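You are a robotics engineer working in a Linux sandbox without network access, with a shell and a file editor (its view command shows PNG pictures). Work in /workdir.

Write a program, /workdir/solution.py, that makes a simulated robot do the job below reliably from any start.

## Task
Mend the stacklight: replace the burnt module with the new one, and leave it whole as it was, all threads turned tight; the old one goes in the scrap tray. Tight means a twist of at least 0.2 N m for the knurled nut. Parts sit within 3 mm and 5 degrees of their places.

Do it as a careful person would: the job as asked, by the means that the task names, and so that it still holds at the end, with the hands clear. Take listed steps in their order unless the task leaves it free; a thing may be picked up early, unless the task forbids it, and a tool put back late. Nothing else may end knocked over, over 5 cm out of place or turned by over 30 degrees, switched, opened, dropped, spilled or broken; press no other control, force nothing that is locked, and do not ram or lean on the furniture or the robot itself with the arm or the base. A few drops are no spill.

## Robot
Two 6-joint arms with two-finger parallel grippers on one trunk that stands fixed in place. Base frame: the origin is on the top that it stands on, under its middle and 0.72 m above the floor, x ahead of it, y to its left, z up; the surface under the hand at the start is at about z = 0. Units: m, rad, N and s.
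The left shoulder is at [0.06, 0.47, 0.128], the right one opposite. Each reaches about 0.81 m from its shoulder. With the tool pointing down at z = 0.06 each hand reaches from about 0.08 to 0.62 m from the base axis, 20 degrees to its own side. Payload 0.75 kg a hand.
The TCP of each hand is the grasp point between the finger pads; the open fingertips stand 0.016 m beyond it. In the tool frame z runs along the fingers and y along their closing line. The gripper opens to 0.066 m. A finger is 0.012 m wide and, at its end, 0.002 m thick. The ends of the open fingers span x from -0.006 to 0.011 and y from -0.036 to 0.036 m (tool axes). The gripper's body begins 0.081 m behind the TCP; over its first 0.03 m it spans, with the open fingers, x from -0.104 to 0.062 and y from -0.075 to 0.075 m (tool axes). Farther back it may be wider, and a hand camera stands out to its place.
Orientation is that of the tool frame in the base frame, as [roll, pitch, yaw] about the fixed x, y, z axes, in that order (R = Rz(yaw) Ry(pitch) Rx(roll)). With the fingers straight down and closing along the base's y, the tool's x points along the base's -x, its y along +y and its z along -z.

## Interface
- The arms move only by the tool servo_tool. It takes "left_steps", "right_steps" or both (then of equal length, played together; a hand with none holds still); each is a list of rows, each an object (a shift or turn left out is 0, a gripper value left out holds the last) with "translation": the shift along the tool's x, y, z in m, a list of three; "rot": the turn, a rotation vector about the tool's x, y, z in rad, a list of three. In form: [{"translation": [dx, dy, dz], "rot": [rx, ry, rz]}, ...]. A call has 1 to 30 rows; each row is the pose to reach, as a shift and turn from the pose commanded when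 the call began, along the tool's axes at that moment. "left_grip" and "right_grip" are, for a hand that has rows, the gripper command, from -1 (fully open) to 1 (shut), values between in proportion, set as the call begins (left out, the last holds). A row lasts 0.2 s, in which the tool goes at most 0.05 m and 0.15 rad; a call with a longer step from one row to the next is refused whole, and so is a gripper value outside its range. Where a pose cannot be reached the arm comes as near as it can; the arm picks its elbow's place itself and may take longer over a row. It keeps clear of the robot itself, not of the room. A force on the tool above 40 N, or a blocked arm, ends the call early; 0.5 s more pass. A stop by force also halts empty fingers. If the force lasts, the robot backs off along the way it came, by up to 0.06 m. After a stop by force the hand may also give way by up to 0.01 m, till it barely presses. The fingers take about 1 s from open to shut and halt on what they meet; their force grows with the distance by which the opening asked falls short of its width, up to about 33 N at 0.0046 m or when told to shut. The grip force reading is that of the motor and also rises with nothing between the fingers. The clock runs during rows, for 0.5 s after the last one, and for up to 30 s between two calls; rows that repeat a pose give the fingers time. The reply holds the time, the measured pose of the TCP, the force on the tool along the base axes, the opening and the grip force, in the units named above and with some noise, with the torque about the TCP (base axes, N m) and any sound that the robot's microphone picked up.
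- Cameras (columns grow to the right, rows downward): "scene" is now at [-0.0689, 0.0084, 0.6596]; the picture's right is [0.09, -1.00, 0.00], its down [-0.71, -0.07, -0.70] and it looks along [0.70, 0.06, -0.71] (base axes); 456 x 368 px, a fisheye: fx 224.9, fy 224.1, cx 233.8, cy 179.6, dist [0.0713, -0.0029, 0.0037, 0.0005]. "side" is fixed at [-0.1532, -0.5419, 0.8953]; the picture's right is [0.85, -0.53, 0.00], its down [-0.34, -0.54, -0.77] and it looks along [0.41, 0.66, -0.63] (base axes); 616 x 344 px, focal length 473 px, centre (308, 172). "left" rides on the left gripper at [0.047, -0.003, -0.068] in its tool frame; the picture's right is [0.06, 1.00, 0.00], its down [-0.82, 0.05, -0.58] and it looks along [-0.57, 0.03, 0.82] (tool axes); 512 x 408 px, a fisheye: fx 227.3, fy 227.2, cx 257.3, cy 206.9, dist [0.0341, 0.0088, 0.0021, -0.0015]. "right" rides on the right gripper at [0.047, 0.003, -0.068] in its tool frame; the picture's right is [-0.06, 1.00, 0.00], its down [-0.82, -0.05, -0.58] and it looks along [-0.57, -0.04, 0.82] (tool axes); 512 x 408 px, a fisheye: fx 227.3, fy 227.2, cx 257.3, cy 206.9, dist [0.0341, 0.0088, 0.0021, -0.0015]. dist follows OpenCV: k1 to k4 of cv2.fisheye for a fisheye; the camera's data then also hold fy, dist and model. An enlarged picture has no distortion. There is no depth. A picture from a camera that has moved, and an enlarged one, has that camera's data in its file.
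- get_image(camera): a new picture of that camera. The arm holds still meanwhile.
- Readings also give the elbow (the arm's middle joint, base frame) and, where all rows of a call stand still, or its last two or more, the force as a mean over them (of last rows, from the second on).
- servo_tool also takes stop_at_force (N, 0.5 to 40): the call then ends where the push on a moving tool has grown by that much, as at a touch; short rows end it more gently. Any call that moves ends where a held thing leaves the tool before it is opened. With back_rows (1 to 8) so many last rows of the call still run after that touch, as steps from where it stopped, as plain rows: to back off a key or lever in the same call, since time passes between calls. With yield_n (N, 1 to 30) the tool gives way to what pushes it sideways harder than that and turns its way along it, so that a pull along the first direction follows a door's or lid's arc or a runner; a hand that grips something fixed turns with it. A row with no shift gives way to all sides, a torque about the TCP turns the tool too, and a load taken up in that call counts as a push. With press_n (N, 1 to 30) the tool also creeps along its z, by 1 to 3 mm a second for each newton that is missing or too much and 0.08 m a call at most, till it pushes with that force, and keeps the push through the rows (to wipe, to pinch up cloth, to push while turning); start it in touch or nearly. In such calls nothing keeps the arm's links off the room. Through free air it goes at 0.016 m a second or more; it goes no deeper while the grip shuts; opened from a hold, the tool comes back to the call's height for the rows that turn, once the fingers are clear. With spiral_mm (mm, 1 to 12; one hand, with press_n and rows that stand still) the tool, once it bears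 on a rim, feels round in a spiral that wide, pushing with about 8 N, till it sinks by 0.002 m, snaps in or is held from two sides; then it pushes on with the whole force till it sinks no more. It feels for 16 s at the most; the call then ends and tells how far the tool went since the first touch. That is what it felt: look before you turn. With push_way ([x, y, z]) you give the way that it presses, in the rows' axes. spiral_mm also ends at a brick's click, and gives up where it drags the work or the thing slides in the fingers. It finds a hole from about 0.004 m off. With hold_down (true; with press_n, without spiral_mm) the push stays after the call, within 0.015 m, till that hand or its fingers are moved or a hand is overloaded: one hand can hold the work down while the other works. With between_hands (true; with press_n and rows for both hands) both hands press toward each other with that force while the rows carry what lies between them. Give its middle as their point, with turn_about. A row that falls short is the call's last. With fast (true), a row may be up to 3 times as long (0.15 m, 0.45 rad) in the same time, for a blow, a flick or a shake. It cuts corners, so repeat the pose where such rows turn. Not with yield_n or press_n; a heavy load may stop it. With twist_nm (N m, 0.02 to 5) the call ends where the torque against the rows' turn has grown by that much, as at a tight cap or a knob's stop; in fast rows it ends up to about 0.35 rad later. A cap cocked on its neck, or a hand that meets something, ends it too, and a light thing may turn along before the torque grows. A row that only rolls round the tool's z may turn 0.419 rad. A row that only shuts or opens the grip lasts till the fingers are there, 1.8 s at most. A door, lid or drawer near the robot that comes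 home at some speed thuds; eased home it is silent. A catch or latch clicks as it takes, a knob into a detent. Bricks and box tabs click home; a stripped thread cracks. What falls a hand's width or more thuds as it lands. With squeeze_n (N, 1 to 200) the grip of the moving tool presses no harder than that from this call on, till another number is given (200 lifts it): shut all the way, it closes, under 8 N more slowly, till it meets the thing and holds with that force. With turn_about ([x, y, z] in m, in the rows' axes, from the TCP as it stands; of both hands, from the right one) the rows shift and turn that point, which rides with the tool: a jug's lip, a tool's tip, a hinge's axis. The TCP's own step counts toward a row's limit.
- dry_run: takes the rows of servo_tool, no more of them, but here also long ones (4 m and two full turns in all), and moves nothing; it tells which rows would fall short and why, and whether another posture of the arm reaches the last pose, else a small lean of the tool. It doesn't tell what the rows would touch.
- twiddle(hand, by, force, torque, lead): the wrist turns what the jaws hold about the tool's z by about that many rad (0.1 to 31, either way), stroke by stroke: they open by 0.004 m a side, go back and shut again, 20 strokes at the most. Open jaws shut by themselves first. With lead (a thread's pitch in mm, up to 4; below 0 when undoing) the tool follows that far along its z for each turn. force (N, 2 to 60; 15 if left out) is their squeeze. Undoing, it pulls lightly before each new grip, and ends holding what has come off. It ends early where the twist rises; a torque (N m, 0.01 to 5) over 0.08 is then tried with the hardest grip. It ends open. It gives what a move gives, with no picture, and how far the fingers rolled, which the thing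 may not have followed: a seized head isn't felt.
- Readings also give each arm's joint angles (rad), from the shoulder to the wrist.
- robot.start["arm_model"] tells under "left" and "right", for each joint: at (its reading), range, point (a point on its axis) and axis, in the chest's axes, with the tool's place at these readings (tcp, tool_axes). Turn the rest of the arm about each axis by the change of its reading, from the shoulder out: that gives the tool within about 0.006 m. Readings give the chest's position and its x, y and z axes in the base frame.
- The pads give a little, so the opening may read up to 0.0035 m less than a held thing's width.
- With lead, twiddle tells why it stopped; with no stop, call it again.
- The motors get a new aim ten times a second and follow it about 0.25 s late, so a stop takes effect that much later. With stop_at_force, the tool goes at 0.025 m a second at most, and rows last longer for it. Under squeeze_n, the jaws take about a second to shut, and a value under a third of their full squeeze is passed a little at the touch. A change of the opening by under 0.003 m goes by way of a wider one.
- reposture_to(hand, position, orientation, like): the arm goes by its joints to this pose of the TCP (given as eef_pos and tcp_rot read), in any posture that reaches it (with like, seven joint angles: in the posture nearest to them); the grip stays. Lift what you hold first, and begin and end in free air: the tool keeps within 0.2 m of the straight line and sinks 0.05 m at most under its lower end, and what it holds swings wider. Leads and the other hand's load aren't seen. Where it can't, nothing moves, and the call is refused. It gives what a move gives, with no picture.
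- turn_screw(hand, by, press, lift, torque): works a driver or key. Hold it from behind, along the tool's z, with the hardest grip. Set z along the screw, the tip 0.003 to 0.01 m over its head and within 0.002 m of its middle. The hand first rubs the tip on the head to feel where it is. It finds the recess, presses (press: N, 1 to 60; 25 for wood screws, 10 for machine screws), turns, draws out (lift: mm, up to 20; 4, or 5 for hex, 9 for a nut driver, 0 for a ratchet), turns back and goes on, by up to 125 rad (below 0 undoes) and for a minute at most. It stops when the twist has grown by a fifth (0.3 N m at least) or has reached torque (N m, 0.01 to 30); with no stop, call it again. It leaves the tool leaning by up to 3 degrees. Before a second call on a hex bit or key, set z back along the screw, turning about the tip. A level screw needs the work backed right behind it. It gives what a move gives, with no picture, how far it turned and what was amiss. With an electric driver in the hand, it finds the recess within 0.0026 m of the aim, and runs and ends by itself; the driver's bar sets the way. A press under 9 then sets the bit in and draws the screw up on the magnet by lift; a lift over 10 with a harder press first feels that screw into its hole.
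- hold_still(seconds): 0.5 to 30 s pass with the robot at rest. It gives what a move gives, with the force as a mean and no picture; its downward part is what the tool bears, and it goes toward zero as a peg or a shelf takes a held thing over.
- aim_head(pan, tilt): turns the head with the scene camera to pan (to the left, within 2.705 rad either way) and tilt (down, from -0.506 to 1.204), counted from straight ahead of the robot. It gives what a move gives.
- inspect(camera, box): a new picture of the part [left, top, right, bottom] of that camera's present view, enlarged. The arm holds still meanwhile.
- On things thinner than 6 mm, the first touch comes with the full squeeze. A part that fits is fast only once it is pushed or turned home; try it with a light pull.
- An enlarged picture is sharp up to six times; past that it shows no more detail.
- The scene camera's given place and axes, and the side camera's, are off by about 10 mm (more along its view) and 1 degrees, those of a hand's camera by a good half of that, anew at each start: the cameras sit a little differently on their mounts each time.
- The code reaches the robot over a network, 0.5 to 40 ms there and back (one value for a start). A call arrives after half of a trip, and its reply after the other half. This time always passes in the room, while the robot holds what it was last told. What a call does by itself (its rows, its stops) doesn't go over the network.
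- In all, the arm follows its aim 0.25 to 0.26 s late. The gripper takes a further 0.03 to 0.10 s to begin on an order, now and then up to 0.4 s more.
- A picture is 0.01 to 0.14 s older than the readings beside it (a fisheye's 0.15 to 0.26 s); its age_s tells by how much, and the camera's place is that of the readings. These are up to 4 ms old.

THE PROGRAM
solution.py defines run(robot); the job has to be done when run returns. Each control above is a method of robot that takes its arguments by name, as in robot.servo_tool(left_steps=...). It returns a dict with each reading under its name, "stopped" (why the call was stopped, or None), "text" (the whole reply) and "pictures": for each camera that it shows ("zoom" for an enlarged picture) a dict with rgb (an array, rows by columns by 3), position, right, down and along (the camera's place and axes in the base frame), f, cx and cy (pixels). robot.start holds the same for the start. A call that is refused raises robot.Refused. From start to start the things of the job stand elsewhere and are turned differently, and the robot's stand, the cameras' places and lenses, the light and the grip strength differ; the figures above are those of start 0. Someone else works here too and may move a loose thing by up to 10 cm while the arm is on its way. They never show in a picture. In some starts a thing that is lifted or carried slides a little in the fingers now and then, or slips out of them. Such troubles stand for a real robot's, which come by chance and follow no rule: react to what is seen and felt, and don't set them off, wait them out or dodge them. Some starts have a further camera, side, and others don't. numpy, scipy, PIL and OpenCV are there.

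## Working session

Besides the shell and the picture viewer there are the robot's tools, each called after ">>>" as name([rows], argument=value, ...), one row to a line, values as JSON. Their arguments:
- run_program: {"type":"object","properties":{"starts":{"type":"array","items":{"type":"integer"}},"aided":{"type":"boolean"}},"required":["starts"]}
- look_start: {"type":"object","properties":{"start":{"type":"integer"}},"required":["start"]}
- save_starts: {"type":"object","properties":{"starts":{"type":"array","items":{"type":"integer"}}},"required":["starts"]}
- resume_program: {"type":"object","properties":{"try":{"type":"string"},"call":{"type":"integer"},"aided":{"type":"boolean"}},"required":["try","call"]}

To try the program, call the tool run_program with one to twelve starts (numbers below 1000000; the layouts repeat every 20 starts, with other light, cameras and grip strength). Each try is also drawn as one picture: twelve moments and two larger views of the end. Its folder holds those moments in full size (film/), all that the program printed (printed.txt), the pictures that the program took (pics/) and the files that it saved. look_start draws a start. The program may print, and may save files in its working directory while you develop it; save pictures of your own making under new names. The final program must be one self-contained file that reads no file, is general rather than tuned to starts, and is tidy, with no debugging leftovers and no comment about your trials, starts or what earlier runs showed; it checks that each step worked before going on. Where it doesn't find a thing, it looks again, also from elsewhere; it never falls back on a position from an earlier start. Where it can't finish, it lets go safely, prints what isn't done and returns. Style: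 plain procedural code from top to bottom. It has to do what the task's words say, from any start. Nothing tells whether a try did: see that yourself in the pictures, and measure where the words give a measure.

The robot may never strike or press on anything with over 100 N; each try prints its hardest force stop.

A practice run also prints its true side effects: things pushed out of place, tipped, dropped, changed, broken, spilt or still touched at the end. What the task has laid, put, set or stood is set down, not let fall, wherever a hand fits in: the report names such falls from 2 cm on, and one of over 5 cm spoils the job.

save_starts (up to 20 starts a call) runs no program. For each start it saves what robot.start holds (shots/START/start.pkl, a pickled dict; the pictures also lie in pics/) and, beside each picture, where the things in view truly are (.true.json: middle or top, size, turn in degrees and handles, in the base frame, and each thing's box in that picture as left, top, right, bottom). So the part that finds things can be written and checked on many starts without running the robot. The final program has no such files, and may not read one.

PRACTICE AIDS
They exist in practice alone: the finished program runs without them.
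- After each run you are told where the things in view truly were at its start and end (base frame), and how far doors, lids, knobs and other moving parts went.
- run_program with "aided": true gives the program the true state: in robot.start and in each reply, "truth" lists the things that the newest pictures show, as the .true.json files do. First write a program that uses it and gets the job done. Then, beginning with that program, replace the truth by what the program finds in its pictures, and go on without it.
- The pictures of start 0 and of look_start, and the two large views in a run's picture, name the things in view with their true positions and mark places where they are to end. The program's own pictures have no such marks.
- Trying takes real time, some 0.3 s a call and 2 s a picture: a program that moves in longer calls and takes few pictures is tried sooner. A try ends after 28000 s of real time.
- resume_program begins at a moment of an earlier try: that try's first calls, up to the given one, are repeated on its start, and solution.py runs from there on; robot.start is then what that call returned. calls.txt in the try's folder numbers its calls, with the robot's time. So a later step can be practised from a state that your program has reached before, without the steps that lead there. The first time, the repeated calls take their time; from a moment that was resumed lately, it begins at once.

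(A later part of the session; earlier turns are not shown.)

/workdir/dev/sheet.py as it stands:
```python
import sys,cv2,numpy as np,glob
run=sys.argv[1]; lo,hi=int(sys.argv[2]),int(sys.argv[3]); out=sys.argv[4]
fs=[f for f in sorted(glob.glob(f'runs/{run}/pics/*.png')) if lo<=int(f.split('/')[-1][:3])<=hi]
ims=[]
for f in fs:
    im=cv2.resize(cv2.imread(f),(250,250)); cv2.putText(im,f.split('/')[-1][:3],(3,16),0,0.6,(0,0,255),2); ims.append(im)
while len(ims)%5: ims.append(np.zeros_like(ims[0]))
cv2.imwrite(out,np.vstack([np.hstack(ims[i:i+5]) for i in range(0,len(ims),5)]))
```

View /tmp/ends.png

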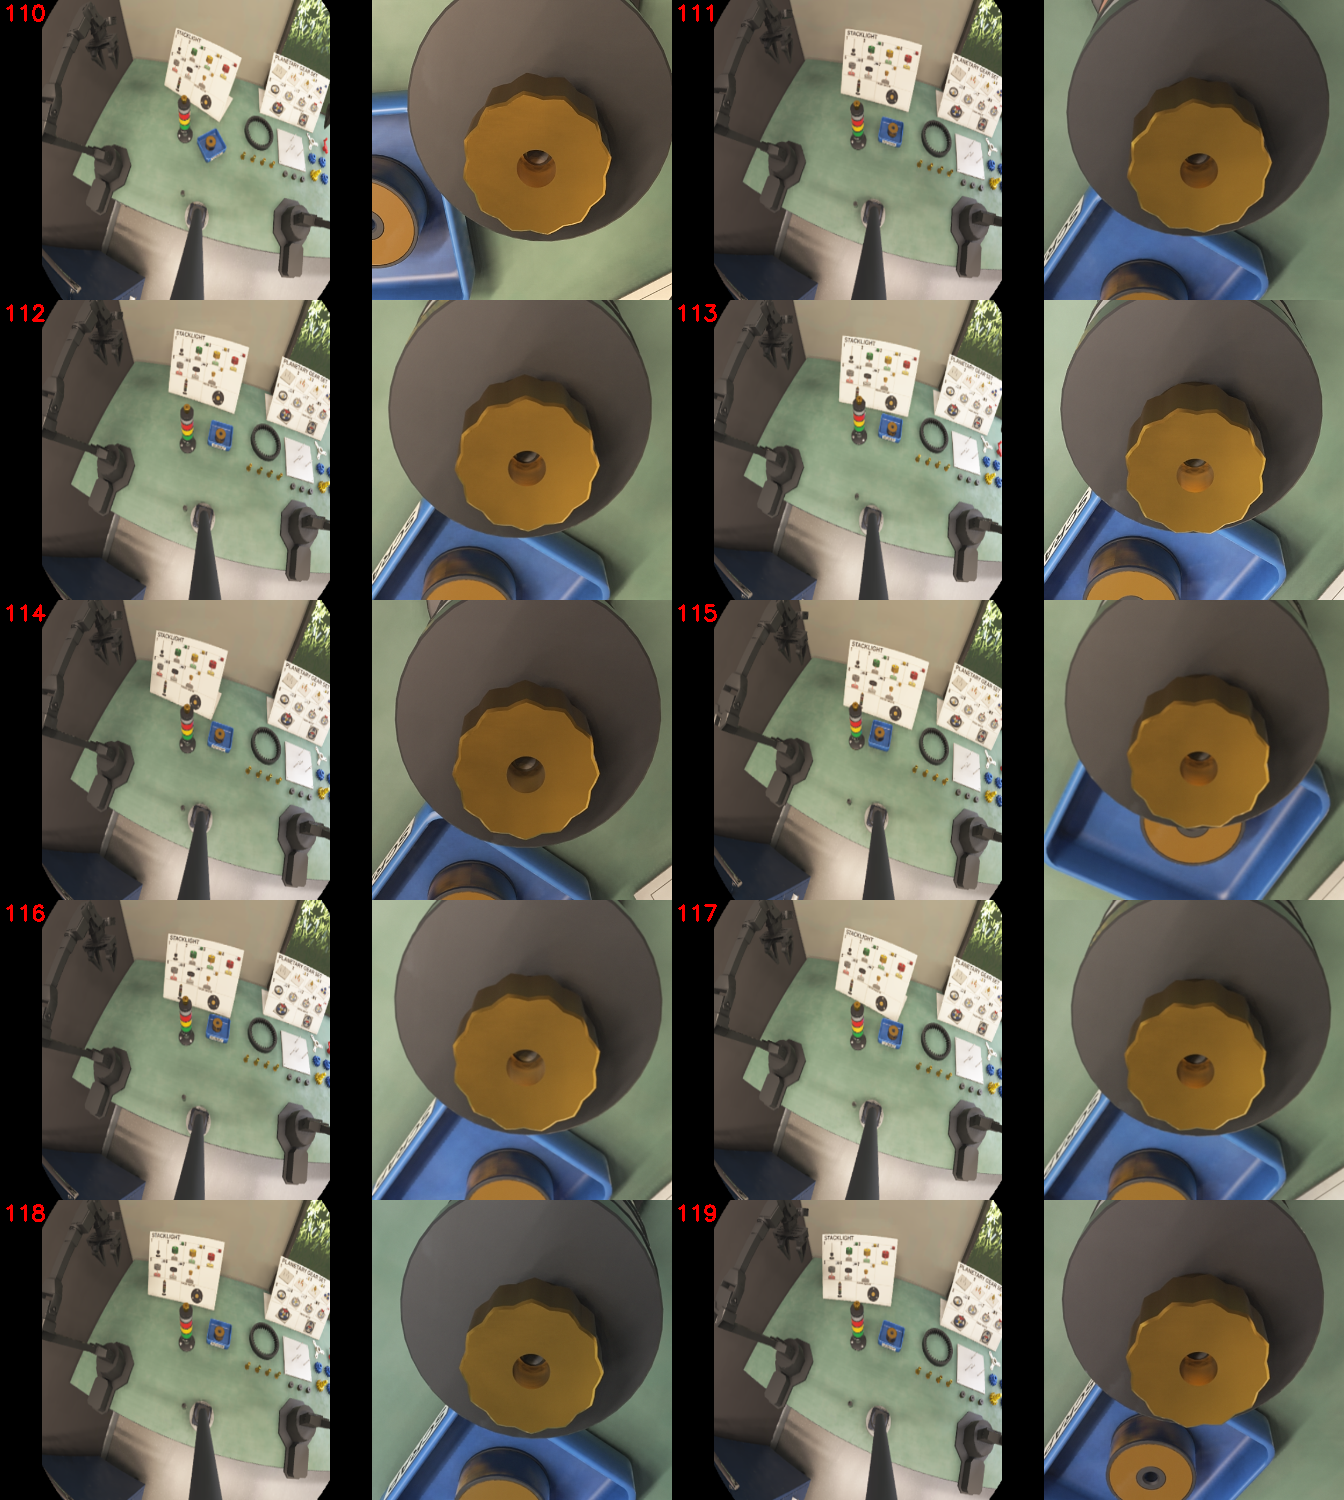

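View /tmp/s112.png

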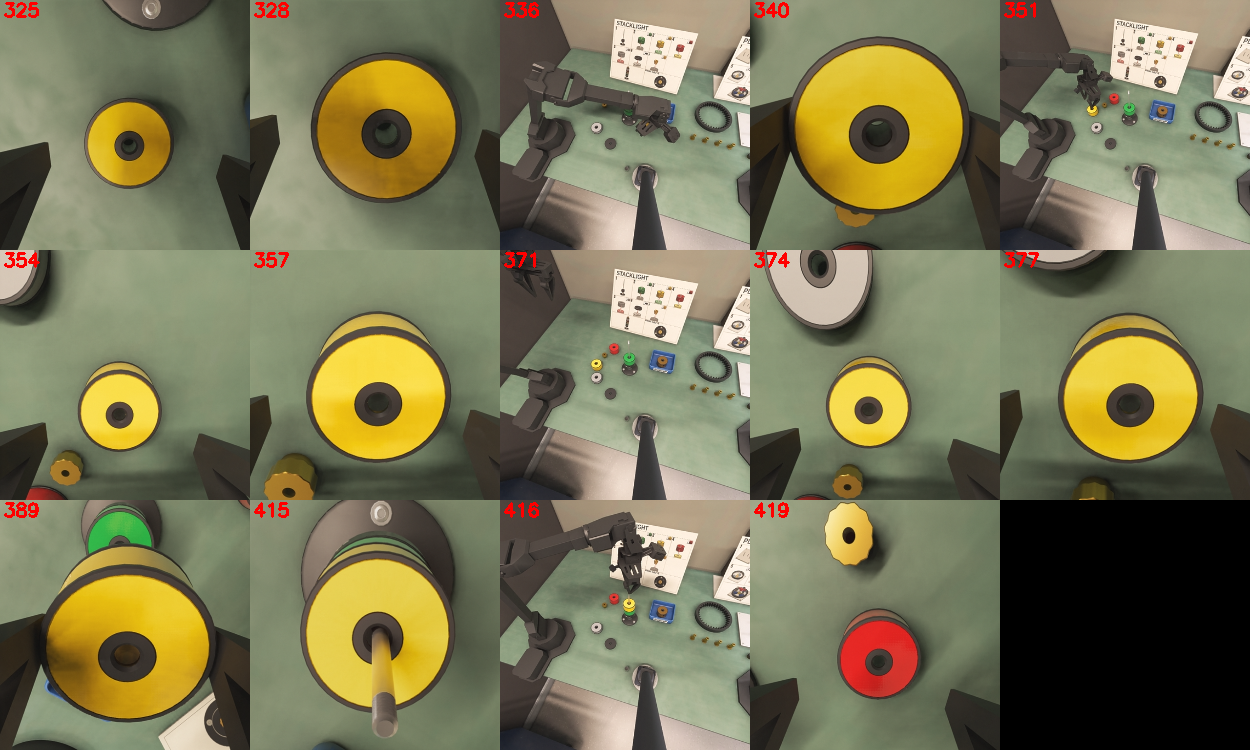

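View /tmp/s119.png

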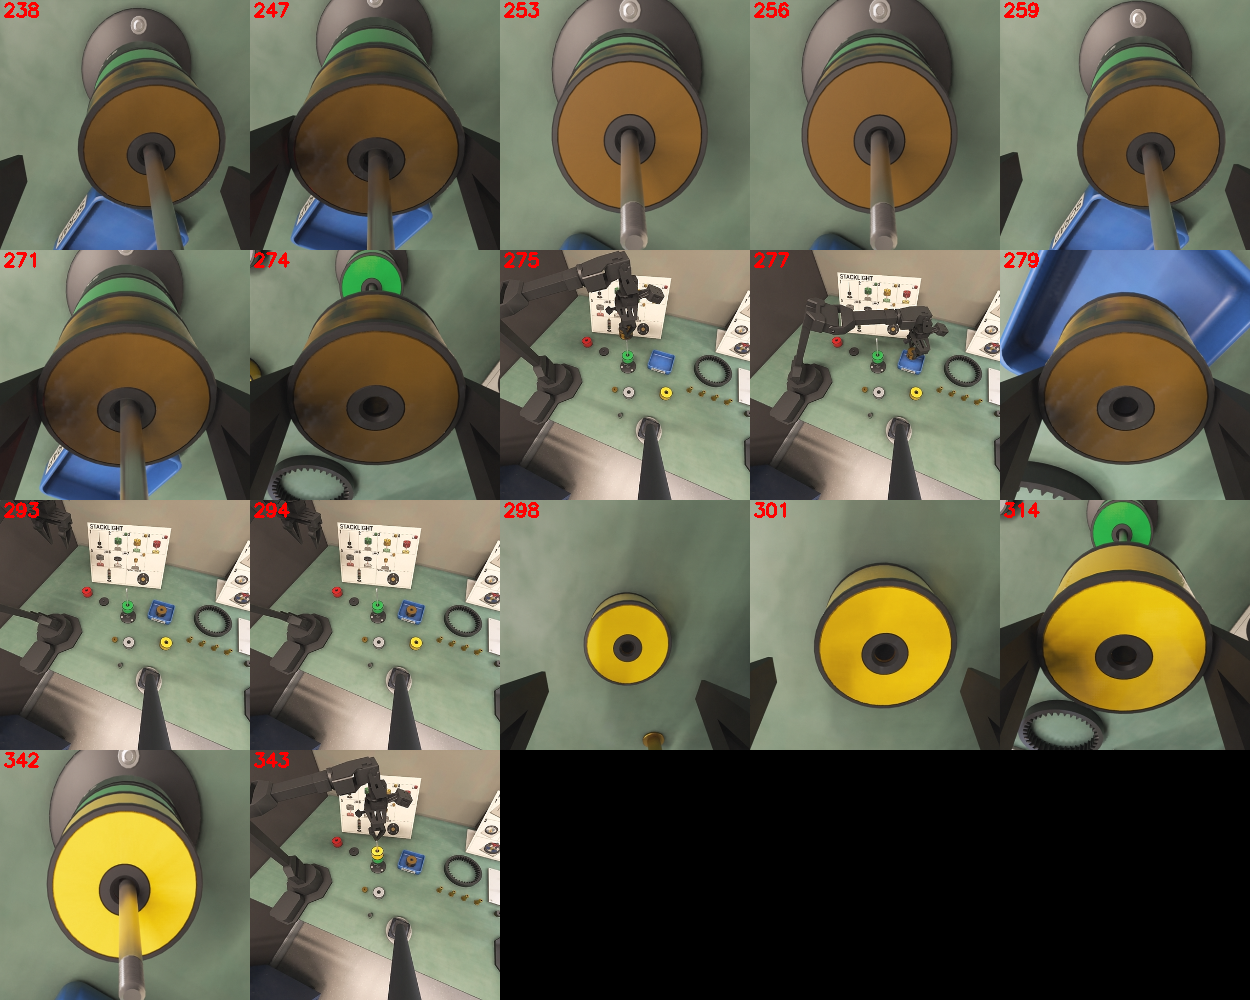

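>>> run_program(starts=[2040,3061,4082,5103,6124,7145,8166,9187,10208,11229], aided=false)

```text
start 2040: the program ran to its end; ended at 704 s after 596 calls; force stops 0; side effects: none; picture: runs/046_start2040/film.png
truly, at the start (base frame, m): green module middle [0.266, 0.14, 0.086], turned -90.0 degrees; new module middle [0.15, 0.075, 0.016], turned 59.0 degrees; red module middle [0.266, 0.14, 0.15], turned -90.0 degrees; buzzer module middle [0.266, 0.14, 0.177], turned -90.0 degrees; stacklight cover middle [0.266, 0.14, 0.193], turned -90.0 degrees; knurled nut middle [0.266, 0.14, 0.21], turned -90.0 degrees; burnt module middle [0.266, 0.14, 0.118], turned -90.0 degrees; scrap tray top [0.341, -0.015, 0.004], turned -90.0 degrees; thumb nut middle [0.216, -0.43, 0.011], turned -90.0 degrees; flanged bush middle [0.241, -0.348, 0.018], turned -90.0 degrees; flanged bush middle [0.241, -0.292, 0.018], turned -90.0 degrees; ring gear middle [0.386, -0.27, 0.012], turned -90.0 degrees; gear set leaflet middle [0.615, -0.49, 0.133], turned -90.0 degrees; flanged bush middle [0.241, -0.236, 0.018], turned -90.0 degrees; flanged bush middle [0.241, -0.18, 0.018], turned -90.0 degrees; stacklight leaflet middle [0.559, 0.063, 0.133], turned -90.0 degrees
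truly, at the end (base frame, m): green module middle [0.266, 0.14, 0.086], turned -90.0 degrees; new module middle [0.266, 0.141, 0.118], turned 145.0 degrees; red module middle [0.266, 0.139, 0.15], turned -74.0 degrees; buzzer module middle [0.266, 0.139, 0.177], turned -91.0 degrees; stacklight cover middle [0.266, 0.139, 0.193], turned -91.0 degrees; knurled nut middle [0.266, 0.14, 0.21], turned 63.0 degrees; burnt module middle [0.345, -0.01, 0.02], turned 33.0 degrees; scrap tray top [0.341, -0.015, 0.004], turned -90.0 degrees; thumb nut middle [0.216, -0.43, 0.011], turned -90.0 degrees; flanged bush middle [0.241, -0.348, 0.018], turned -90.0 degrees; flanged bush middle [0.241, -0.292, 0.018], turned -90.0 degrees; ring gear middle [0.386, -0.27, 0.012], turned -90.0 degrees; gear set leaflet middle [0.615, -0.49, 0.133], turned -90.0 degrees; flanged bush middle [0.241, -0.236, 0.018], turned -90.0 degrees; flanged bush middle [0.241, -0.18, 0.018], turned -90.0 degrees
The stacklight is mended. Its nut is turned to 0.40 N m.

start 3061: the program ran to its end; ended at 690 s after 585 calls; force stops 0; side effects: none; picture: runs/046_start3061/film.png
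truly, at the start (base frame, m): green module middle [0.266, 0.24, 0.086], turned -90.0 degrees; new module middle [0.301, 0.299, 0.016], turned -46.0 degrees; red module middle [0.266, 0.24, 0.15], turned -90.0 degrees; buzzer module middle [0.266, 0.24, 0.177], turned -90.0 degrees; stacklight cover middle [0.266, 0.24, 0.193], turned -90.0 degrees; knurled nut middle [0.266, 0.24, 0.21], turned -90.0 degrees; burnt module middle [0.266, 0.24, 0.118], turned -90.0 degrees; scrap tray top [0.341, 0.085, 0.004], turned -90.0 degrees; thumb nut middle [0.216, -0.33, 0.011], turned -90.0 degrees; flanged bush middle [0.241, -0.248, 0.018], turned -90.0 degrees; gear set leaflet middle [0.615, -0.39, 0.133], turned -90.0 degrees; stacklight leaflet middle [0.58, 0.278, 0.133], turned -88.0 degrees; flanged bush middle [0.241, -0.192, 0.018], turned -90.0 degrees; scrap tray middle [0.341, 0.085, 0.018], turned -90.0 degrees; ring gear middle [0.386, -0.17, 0.012], turned -90.0 degrees
truly, at the end (base frame, m): green module middle [0.266, 0.24, 0.086], turned -90.0 degrees; new module middle [0.267, 0.239, 0.118], turned 129.0 degrees; red module middle [0.267, 0.239, 0.15], turned -115.0 degrees; buzzer module middle [0.266, 0.239, 0.177], turned -90.0 degrees; stacklight cover middle [0.266, 0.239, 0.193], turned -87.0 degrees; knurled nut middle [0.266, 0.24, 0.21], turned 117.0 degrees; burnt module middle [0.342, 0.082, 0.02], turned -85.0 degrees; scrap tray top [0.341, 0.085, 0.004], turned -90.0 degrees; thumb nut middle [0.216, -0.33, 0.011], turned -90.0 degrees; flanged bush middle [0.241, -0.248, 0.018], turned -90.0 degrees; gear set leaflet middle [0.615, -0.39, 0.133], turned -90.0 degrees; flanged bush middle [0.241, -0.192, 0.018], turned -90.0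 degrees; stacklight leaflet middle [0.58, 0.278, 0.133], turned -88.0 degrees; ring gear middle [0.386, -0.17, 0.012], turned -90.0 degrees
The stacklight is mended. Its nut is turned to 0.36 N m.

start 4082: the program ran to its end; ended at 744 s after 627 calls; force stops 0; side effects: none; picture: runs/046_start4082/film.png
truly, at the start (base frame, m): green module middle [0.266, 0.14, 0.086], turned -90.0 degrees; new module middle [0.322, 0.098, 0.016], turned 20.0 degrees; red module middle [0.266, 0.14, 0.15], turned -90.0 degrees; buzzer module middle [0.266, 0.14, 0.177], turned -90.0 degrees; stacklight cover middle [0.266, 0.14, 0.193], turned -90.0 degrees; knurled nut middle [0.266, 0.14, 0.21], turned -90.0 degrees; burnt module middle [0.266, 0.14, 0.118], turned -90.0 degrees; scrap tray top [0.192, -0.009, 0.004], turned 148.0 degrees; thumb nut middle [0.216, -0.43, 0.011], turned -90.0 degrees; flanged bush middle [0.241, -0.348, 0.018], turned -90.0 degrees; flanged bush middle [0.241, -0.292, 0.018], turned -90.0 degrees; ring gear middle [0.386, -0.27, 0.012], turned -90.0 degrees; gear set leaflet middle [0.615, -0.49, 0.133], turned -90.0 degrees; flanged bush middle [0.241, -0.236, 0.018], turned -90.0 degrees; flanged bush middle [0.241, -0.18, 0.018], turned -90.0 degrees
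truly, at the end (base frame, m): green module middle [0.266, 0.14, 0.086], turned -90.0 degrees; new module middle [0.266, 0.14, 0.118], turned 142.0 degrees; red module middle [0.267, 0.14, 0.15], turned -143.0 degrees; buzzer module middle [0.266, 0.14, 0.177], turned -89.0 degrees; stacklight cover middle [0.266, 0.14, 0.193], turned -91.0 degrees; knurled nut middle [0.266, 0.14, 0.21], turned 131.0 degrees; burnt module middle [0.197, -0.006, 0.02], turned -103.0 degrees; scrap tray top [0.192, -0.009, 0.004], turned 148.0 degrees; thumb nut middle [0.216, -0.43, 0.011], turned -90.0 degrees; flanged bush middle [0.241, -0.348, 0.018], turned -90.0 degrees; flanged bush middle [0.241, -0.292, 0.018], turned -90.0 degrees; ring gear middle [0.386, -0.27, 0.012], turned -90.0 degrees; gear set leaflet middle [0.615, -0.49, 0.133], turned -90.0 degrees; flanged bush middle [0.241, -0.236, 0.018], turned -90.0 degrees; flanged bush middle [0.241, -0.18, 0.018], turned -90.0 degrees
The stacklight is mended. Its nut is turned to 0.38 N m.

start 5103: the program ran to its end; ended at 674 s after 569 calls; force stops 0; side effects: none; picture: runs/046_start5103/film.png
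truly, at the start (base frame, m): green module middle [0.266, 0.14, 0.086], turned -90.0 degrees; new module middle [0.118, 0.053, 0.016], turned 31.0 degrees; red module middle [0.266, 0.14, 0.15], turned -90.0 degrees; buzzer module middle [0.266, 0.14, 0.177], turned -90.0 degrees; stacklight cover middle [0.266, 0.14, 0.193], turned -90.0 degrees; knurled nut middle [0.266, 0.14, 0.21], turned -90.0 degrees; burnt module middle [0.266, 0.14, 0.118], turned -90.0 degrees; scrap tray top [0.274, -0.011, 0.004], turned 11.0 degrees; thumb nut middle [0.216, -0.43, 0.011], turned -90.0 degrees; flanged bush middle [0.241, -0.348, 0.018], turned -90.0 degrees; flanged bush middle [0.241, -0.292, 0.018], turned -90.0 degrees; stacklight leaflet middle [0.473, 0.12, 0.133], turned -86.0 degrees; ring gear middle [0.386, -0.27, 0.012], turned -90.0 degrees; gear set leaflet middle [0.615, -0.49, 0.133], turned -90.0 degrees; flanged bush middle [0.241, -0.236, 0.018], turned -90.0 degrees; flanged bush middle [0.241, -0.18, 0.018], turned -90.0 degrees
truly, at the end (base frame, m): green module middle [0.266, 0.14, 0.086], turned -90.0 degrees; new module middle [0.266, 0.141, 0.118], turned -52.0 degrees; red module middle [0.266, 0.141, 0.15], turned -85.0 degrees; buzzer module middle [0.265, 0.14, 0.177], turned -95.0 degrees; stacklight cover middle [0.266, 0.141, 0.193], turned -93.0 degrees; knurled nut middle [0.266, 0.14, 0.21], turned 71.0 degrees; burnt module middle [0.28, -0.02, 0.02], turned -95.0 degrees; scrap tray top [0.274, -0.011, 0.004], turned 11.0 degrees; thumb nut middle [0.216, -0.43, 0.011], turned -90.0 degrees; flanged bush middle [0.241, -0.348, 0.018], turned -90.0 degrees; flanged bush middle [0.241, -0.292, 0.018], turned -90.0 degrees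; ring gear middle [0.386, -0.27, 0.012], turned -90.0 degrees; gear set leaflet middle [0.615, -0.49, 0.133], turned -90.0 degrees; flanged bush middle [0.241, -0.236, 0.018], turned -90.0 degrees; flanged bush middle [0.241, -0.18, 0.018], turned -90.0 degrees
The stacklight is mended. Its nut is turned to 0.36 N m.

start 6124: the program ran to its end; ended at 743 s after 639 calls; force stops 0; side effects: none; picture: runs/046_start6124/film.png
truly, at the start (base frame, m): green module middle [0.266, 0.14, 0.086], turned -90.0 degrees; new module middle [0.21, 0.098, 0.016], turned 39.0 degrees; red module middle [0.266, 0.14, 0.15], turned -90.0 degrees; buzzer module middle [0.266, 0.14, 0.177], turned -90.0 degrees; stacklight cover middle [0.266, 0.14, 0.193], turned -90.0 degrees; knurled nut middle [0.266, 0.14, 0.21], turned -90.0 degrees; burnt module middle [0.266, 0.14, 0.118], turned -90.0 degrees; scrap tray top [0.341, -0.015, 0.004], turned -90.0 degrees; thumb nut middle [0.216, -0.43, 0.011], turned -90.0 degrees; flanged bush middle [0.241, -0.348, 0.018], turned -90.0 degrees; flanged bush middle [0.241, -0.292, 0.018], turned -90.0 degrees; ring gear middle [0.386, -0.27, 0.012], turned -90.0 degrees; gear set leaflet middle [0.615, -0.49, 0.133], turned -90.0 degrees; flanged bush middle [0.241, -0.236, 0.018], turned -90.0 degrees; stacklight leaflet middle [0.571, 0.11, 0.133], turned -82.0 degrees; flanged bush middle [0.241, -0.18, 0.018], turned -90.0 degrees
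truly, at the end (base frame, m): green module middle [0.266, 0.14, 0.086], turned -90.0 degrees; new module middle [0.266, 0.139, 0.118], turned -87.0 degrees; red module middle [0.266, 0.139, 0.15], turned -75.0 degrees; buzzer module middle [0.265, 0.14, 0.177], turned -90.0 degrees; stacklight cover middle [0.265, 0.14, 0.193], turned -90.0 degrees; knurled nut middle [0.266, 0.14, 0.21], turned 146.0 degrees; burnt module middle [0.345, -0.012, 0.02], turned 49.0 degrees; scrap tray top [0.341, -0.015, 0.004], turned -90.0 degrees; thumb nut middle [0.216, -0.43, 0.011], turned -90.0 degrees; flanged bush middle [0.241, -0.348, 0.018], turned -90.0 degrees; flanged bush middle [0.241, -0.292, 0.018], turned -90.0 degrees; ring gear middle [0.386, -0.27, 0.012], turned -90.0 degrees; gear set leaflet middle [0.615, -0.49, 0.133], turned -90.0 degrees; flanged bush middle [0.241, -0.236, 0.018], turned -90.0 degrees; flanged bush middle [0.241, -0.18, 0.018], turned -90.0 degrees
Setback: the burnt module left the fingers.
The stacklight is mended. Its nut is turned to 0.38 N m.

start 7145: the program ran to its end; ended at 663 s after 576 calls; force stops 0; side effects: none; picture: runs/046_start7145/film.png
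truly, at the start (base frame, m): green module middle [0.266, 0.24, 0.086], turned -90.0 degrees; new module middle [0.17, 0.055, 0.016], turned 20.0 degrees; red module middle [0.266, 0.24, 0.15], turned -90.0 degrees; buzzer module middle [0.266, 0.24, 0.177], turned -90.0 degrees; stacklight cover middle [0.266, 0.24, 0.193], turned -90.0 degrees; knurled nut middle [0.266, 0.24, 0.21], turned -90.0 degrees; burnt module middle [0.266, 0.24, 0.118], turned -90.0 degrees; scrap tray top [0.317, 0.122, 0.004], turned 180.0 degrees; thumb nut middle [0.216, -0.33, 0.011], turned -90.0 degrees; flanged bush middle [0.241, -0.248, 0.018], turned -90.0 degrees; gear set leaflet middle [0.615, -0.39, 0.133], turned -90.0 degrees; stacklight leaflet middle [0.546, 0.359, 0.133], turned -96.0 degrees; flanged bush middle [0.241, -0.192, 0.018], turned -90.0 degrees; ring gear middle [0.386, -0.17, 0.012], turned -90.0 degrees; scrap tray middle [0.317, 0.122, 0.018], turned 180.0 degrees
truly, at the end (base frame, m): green module middle [0.266, 0.24, 0.086], turned -90.0 degrees; new module middle [0.265, 0.24, 0.118], turned 37.0 degrees; red module middle [0.265, 0.24, 0.15], turned -107.0 degrees; buzzer module middle [0.265, 0.239, 0.177], turned -90.0 degrees; stacklight cover middle [0.266, 0.24, 0.193], turned -92.0 degrees; knurled nut middle [0.266, 0.24, 0.21], turned 119.0 degrees; burnt module middle [0.321, 0.12, 0.02], turned -75.0 degrees; scrap tray top [0.317, 0.122, 0.004], turned 180.0 degrees; thumb nut middle [0.216, -0.33, 0.011], turned -90.0 degrees; stacklight leaflet middle [0.546, 0.359, 0.133], turned -96.0 degrees; flanged bush middle [0.241, -0.248, 0.018], turned -90.0 degrees; gear set leaflet middle [0.615, -0.39, 0.133], turned -90.0 degrees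; flanged bush middle [0.241, -0.192, 0.018], turned -90.0 degrees; ring gear middle [0.386, -0.17, 0.012], turned -90.0 degrees
Setback: the burnt module left the fingers.
The stacklight is mended. Its nut is turned to 0.35 N m.

start 8166: the program ran to its end; ended at 732 s after 618 calls; force stops 0; side effects: none; picture: runs/046_start8166/film.png
truly, at the start (base frame, m): green module middle [0.266, 0.14, 0.086], turned -90.0 degrees; new module middle [0.289, 0.237, 0.016], turned 167.0 degrees; red module middle [0.266, 0.14, 0.15], turned -90.0 degrees; buzzer module middle [0.266, 0.14, 0.177], turned -90.0 degrees; stacklight cover middle [0.266, 0.14, 0.193], turned -90.0 degrees; knurled nut middle [0.266, 0.14, 0.21], turned -90.0 degrees; burnt module middle [0.266, 0.14, 0.118], turned -90.0 degrees; scrap tray top [0.341, -0.015, 0.004], turned -90.0 degrees; thumb nut middle [0.216, -0.43, 0.011], turned -90.0 degrees; flanged bush middle [0.241, -0.348, 0.018], turned -90.0 degrees; flanged bush middle [0.241, -0.292, 0.018], turned -90.0 degrees; stacklight leaflet middle [0.53, 0.2, 0.133], turned -96.0 degrees; ring gear middle [0.386, -0.27, 0.012], turned -90.0 degrees; gear set leaflet middle [0.615, -0.49, 0.133], turned -90.0 degrees; flanged bush middle [0.241, -0.236, 0.018], turned -90.0 degrees; flanged bush middle [0.241, -0.18, 0.018], turned -90.0 degrees
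truly, at the end (base frame, m): green module middle [0.265, 0.14, 0.086], turned -90.0 degrees; new module middle [0.266, 0.139, 0.118], turned 44.0 degrees; red module middle [0.266, 0.139, 0.15], turned -91.0 degrees; buzzer module middle [0.266, 0.139, 0.177], turned -90.0 degrees; stacklight cover middle [0.266, 0.139, 0.193], turned -90.0 degrees; knurled nut middle [0.266, 0.14, 0.21], turned 122.0 degrees; burnt module middle [0.325, -0.005, 0.02], turned 108.0 degrees; scrap tray top [0.336, -0.017, 0.004], turned -89.0 degrees; thumb nut middle [0.216, -0.43, 0.011], turned -90.0 degrees; flanged bush middle [0.241, -0.348, 0.018], turned -90.0 degrees; flanged bush middle [0.241, -0.292, 0.018], turned -90.0 degrees; ring gear middle [0.386, -0.27, 0.012], turned -90.0 degrees; gear set leaflet middle [0.615, -0.49, 0.133], turned -90.0 degrees; flanged bush middle [0.241, -0.236, 0.018], turned -90.0 degrees; flanged bush middle [0.241, -0.18, 0.018], turned -90.0 degrees; stacklight leaflet middle [0.53, 0.2, 0.133], turned -96.0 degrees
The stacklight is mended. Its nut is turned to 0.44 N m.

start 9187: the program ran to its end; ended at 695 s after 596 calls; force stops 0; side effects: none; picture: runs/046_start9187/film.png
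truly, at the start (base frame, m): green module middle [0.266, 0.14, 0.086], turned -90.0 degrees; new module middle [0.17, 0.174, 0.016], turned -106.0 degrees; red module middle [0.266, 0.14, 0.15], turned -90.0 degrees; buzzer module middle [0.266, 0.14, 0.177], turned -90.0 degrees; stacklight cover middle [0.266, 0.14, 0.193], turned -90.0 degrees; knurled nut middle [0.266, 0.14, 0.21], turned -90.0 degrees; burnt module middle [0.266, 0.14, 0.118], turned -90.0 degrees; scrap tray top [0.341, -0.015, 0.004], turned -90.0 degrees; thumb nut middle [0.216, -0.43, 0.011], turned -90.0 degrees; flanged bush middle [0.241, -0.348, 0.018], turned -90.0 degrees; flanged bush middle [0.241, -0.292, 0.018], turned -90.0 degrees; ring gear middle [0.386, -0.27, 0.012], turned -90.0 degrees; gear set leaflet middle [0.615, -0.49, 0.133], turned -90.0 degrees; flanged bush middle [0.241, -0.236, 0.018], turned -90.0 degrees; stacklight leaflet middle [0.548, 0.085, 0.133], turned -87.0 degrees; flanged bush middle [0.241, -0.18, 0.018], turned -90.0 degrees
truly, at the end (base frame, m): green module middle [0.267, 0.14, 0.086], turned -90.0 degrees; new module middle [0.266, 0.141, 0.118], turned -10.0 degrees; red module middle [0.266, 0.141, 0.15], turned -90.0 degrees; buzzer module middle [0.266, 0.141, 0.177], turned -90.0 degrees; stacklight cover middle [0.266, 0.141, 0.193], turned -92.0 degrees; knurled nut middle [0.266, 0.14, 0.21], turned 108.0 degrees; burnt module middle [0.353, -0.012, 0.02], turned 9.0 degrees; scrap tray top [0.341, -0.015, 0.004], turned -90.0 degrees; thumb nut middle [0.216, -0.43, 0.011], turned -90.0 degrees; flanged bush middle [0.241, -0.348, 0.018], turned -90.0 degrees; flanged bush middle [0.241, -0.292, 0.018], turned -90.0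 degrees; ring gear middle [0.386, -0.27, 0.012], turned -90.0 degrees; gear set leaflet middle [0.615, -0.49, 0.133], turned -90.0 degrees; flanged bush middle [0.241, -0.236, 0.018], turned -90.0 degrees; flanged bush middle [0.241, -0.18, 0.018], turned -90.0 degrees
The stacklight is mended. Its nut is turned to 0.41 N m.

start 10208: the program ran to its end; ended at 651 s after 562 calls; force stops 0; side effects: none; picture: runs/046_start10208/film.png
truly, at the start (base frame, m): green module middle [0.316, 0.24, 0.086], turned -90.0 degrees; new module middle [0.184, 0.086, 0.016], turned -101.0 degrees; red module middle [0.316, 0.24, 0.15], turned -90.0 degrees; buzzer module middle [0.316, 0.24, 0.177], turned -90.0 degrees; stacklight cover middle [0.316, 0.24, 0.193], turned -90.0 degrees; knurled nut middle [0.316, 0.24, 0.21], turned -90.0 degrees; burnt module middle [0.316, 0.24, 0.118], turned -90.0 degrees; scrap tray top [0.391, 0.085, 0.004], turned -90.0 degrees; thumb nut middle [0.266, -0.33, 0.011], turned -90.0 degrees; flanged bush middle [0.291, -0.248, 0.018], turned -90.0 degrees; flanged bush middle [0.291, -0.192, 0.018], turned -90.0 degrees; socket middle [0.066, 0.18, 0.014], turned -96.0 degrees; gear set leaflet middle [0.665, -0.39, 0.133], turned -90.0 degrees
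truly, at the end (base frame, m): green module middle [0.316, 0.24, 0.086], turned -90.0 degrees; new module middle [0.316, 0.239, 0.118], turned -59.0 degrees; red module middle [0.315, 0.239, 0.15], turned -103.0 degrees; buzzer module middle [0.316, 0.239, 0.177], turned -88.0 degrees; stacklight cover middle [0.316, 0.239, 0.193], turned -90.0 degrees; knurled nut middle [0.316, 0.24, 0.21], turned -137.0 degrees; burnt module middle [0.396, 0.081, 0.02], turned -110.0 degrees; scrap tray top [0.391, 0.085, 0.004], turned -90.0 degrees; thumb nut middle [0.266, -0.33, 0.011], turned -90.0 degrees; flanged bush middle [0.291, -0.248, 0.018], turned -90.0 degrees; flanged bush middle [0.291, -0.192, 0.018], turned -90.0 degrees; gear set leaflet middle [0.665, -0.39, 0.133], turned -90.0 degrees
The stacklight is mended. Its nut is turned to 0.39 N m.

start 11229: the program ran to its end; ended at 1007 s after 762 calls; force stops 0; side effects: none; picture: runs/046_start11229/film.png
truly, at the start (base frame, m): green module middle [0.316, -0.01, 0.086], turned -90.0 degrees; new module middle [0.394, 0.034, 0.016], turned 146.0 degrees; red module middle [0.316, -0.01, 0.15], turned -90.0 degrees; buzzer module middle [0.316, -0.01, 0.177], turned -90.0 degrees; stacklight cover middle [0.316, -0.01, 0.193], turned -90.0 degrees; knurled nut middle [0.316, -0.01, 0.21], turned -90.0 degrees; burnt module middle [0.316, -0.01, 0.118], turned -90.0 degrees; scrap tray top [0.258, -0.129, 0.004], turned 88.0 degrees; flanged bush middle [0.291, -0.498, 0.018], turned -90.0 degrees; flanged bush middle [0.291, -0.442, 0.018], turned -90.0 degrees; flanged bush middle [0.291, -0.386, 0.018], turned -90.0 degrees; thumb nut middle [0.266, -0.58, 0.011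], turned -90.0 degrees; flanged bush middle [0.291, -0.33, 0.018], turned -90.0 degrees; ring gear middle [0.436, -0.42, 0.012], turned -90.0 degrees
truly, at the end (base frame, m): green module middle [0.317, -0.01, 0.086], turned -93.0 degrees; new module middle [0.316, -0.01, 0.118], turned -15.0 degrees; red module middle [0.317, -0.01, 0.15], turned -80.0 degrees; buzzer module middle [0.316, -0.011, 0.177], turned -125.0 degrees; stacklight cover middle [0.317, -0.01, 0.193], turned 150.0 degrees; knurled nut middle [0.316, -0.01, 0.21], turned 177.0 degrees; burnt module middle [0.263, -0.138, 0.02], turned -92.0 degrees; scrap tray top [0.259, -0.133, 0.004], turned 90.0 degrees; flanged bush middle [0.291, -0.498, 0.018], turned -90.0 degrees; flanged bush middle [0.291, -0.442, 0.018], turned -90.0 degrees; flanged bush middle [0.291, -0.386, 0.018], turned -90.0 degrees; thumb nut middle [0.266, -0.58, 0.011], turned -90.0 degrees; flanged bush middle [0.291, -0.33, 0.018], turned -90.0 degrees; ring gear middle [0.436, -0.42, 0.012], turned -90.0 degrees
Setback: the left arm was stopped on its way.
Setback: the nut is no longer under the hand.
Setback: the fingers met something on the way to the nut.
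The stacklight is mended. Its nut is turned to 0.39 N m.
```

```bash
cd /workdir && grep -v "servo_tool$\|hold_still$\|inspect$" runs/046_start11229/calls.txt | head; ls runs/046_start11229/pics | grep png | tr '\n' ' '; python3 dev/sheet.py 046_start11229 520 720 /tmp/a.png;  python3 dev/sheet.py 046_start8166 250 335 /tmp/b.png
```

```text
3 3.3 s aim_head
4 3.4 s get_image
5 4.8 s aim_head
000_left.png 000_right.png 000_scene.png 000_side.png 004_scene.png 006_zoom.png 010_zoom.png 012_zoom.png 015_zoom.png 018_zoom.png 020_zoom.png 024_zoom.png 026_zoom.png 030_zoom.png 033_zoom.png 043_zoom.png 052_zoom.png 061_zoom.png 069_zoom.png 077_zoom.png 086_zoom.png 095_zoom.png 102_zoom.png 110_zoom.png 118_zoom.png 127_zoom.png 135_zoom.png 142_zoom.png 149_zoom.png 156_zoom.png 170_zoom.png 180_zoom.png 182_zoom.png 186_zoom.png 200_zoom.png 203_zoom.png 208_zoom.png 211_zoom.png 212_zoom.png 216_zoom.png 232_zoom.png 235_zoom.png 243_zoom.png 247_zoom.png 248_zoom.png 251_zoom.png 266_zoom.png 269_zoom.png 278_zoom.png 281_zoom.png 282_zoom.png 286_zoom.png 300_zoom.png 304_zoom.png 310_zoom.png 313_zoom.png 314_zoom.png 316_zoom.png 318_zoom.png 333_zoom.png 334_zoom.png 338_zoom.png 340_zoom.png 343_zoom.png 353_zoom.png 356_zoom.png 371_zoom.png 375_zoom.png 379_zoom.png 382_zoom.png 393_zoom.png 417_zoom.png 418_zoom.png 421_zoom.png 425_zoom.png 438_zoom.png 462_zoom.png 463_zoom.png 466_zoom.png 469_zoom.png 483_zoom.png 506_zoom.png 507_zoom.png 510_zoom.png 514_zoom.png 524_zoom.png 549_zoom.png 550_zoom.png 553_zoom.png 556_zoom.png 560_zoom.png 563_zoom.png 567_zoom.png 577_zoom.png 580_zoom.png 583_zoom.png 593_zoom.png 596_zoom.png 606_zoom.png 609_zoom.png 612_zoom.png 625_zoom.png 643_zoom.png 646_zoom.png 649_zoom.png 660_zoom.png 671_zoom.png 681_zoom.png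 690_zoom.png 702_zoom.png 710_zoom.png 718_zoom.png 727_zoom.png 736_zoom.png 745_zoom.png 753_zoom.png 763_zoom.png 773_zoom.png 783_zoom.png 793_zoom.png 802_zoom.png 816_zoom.png 
```

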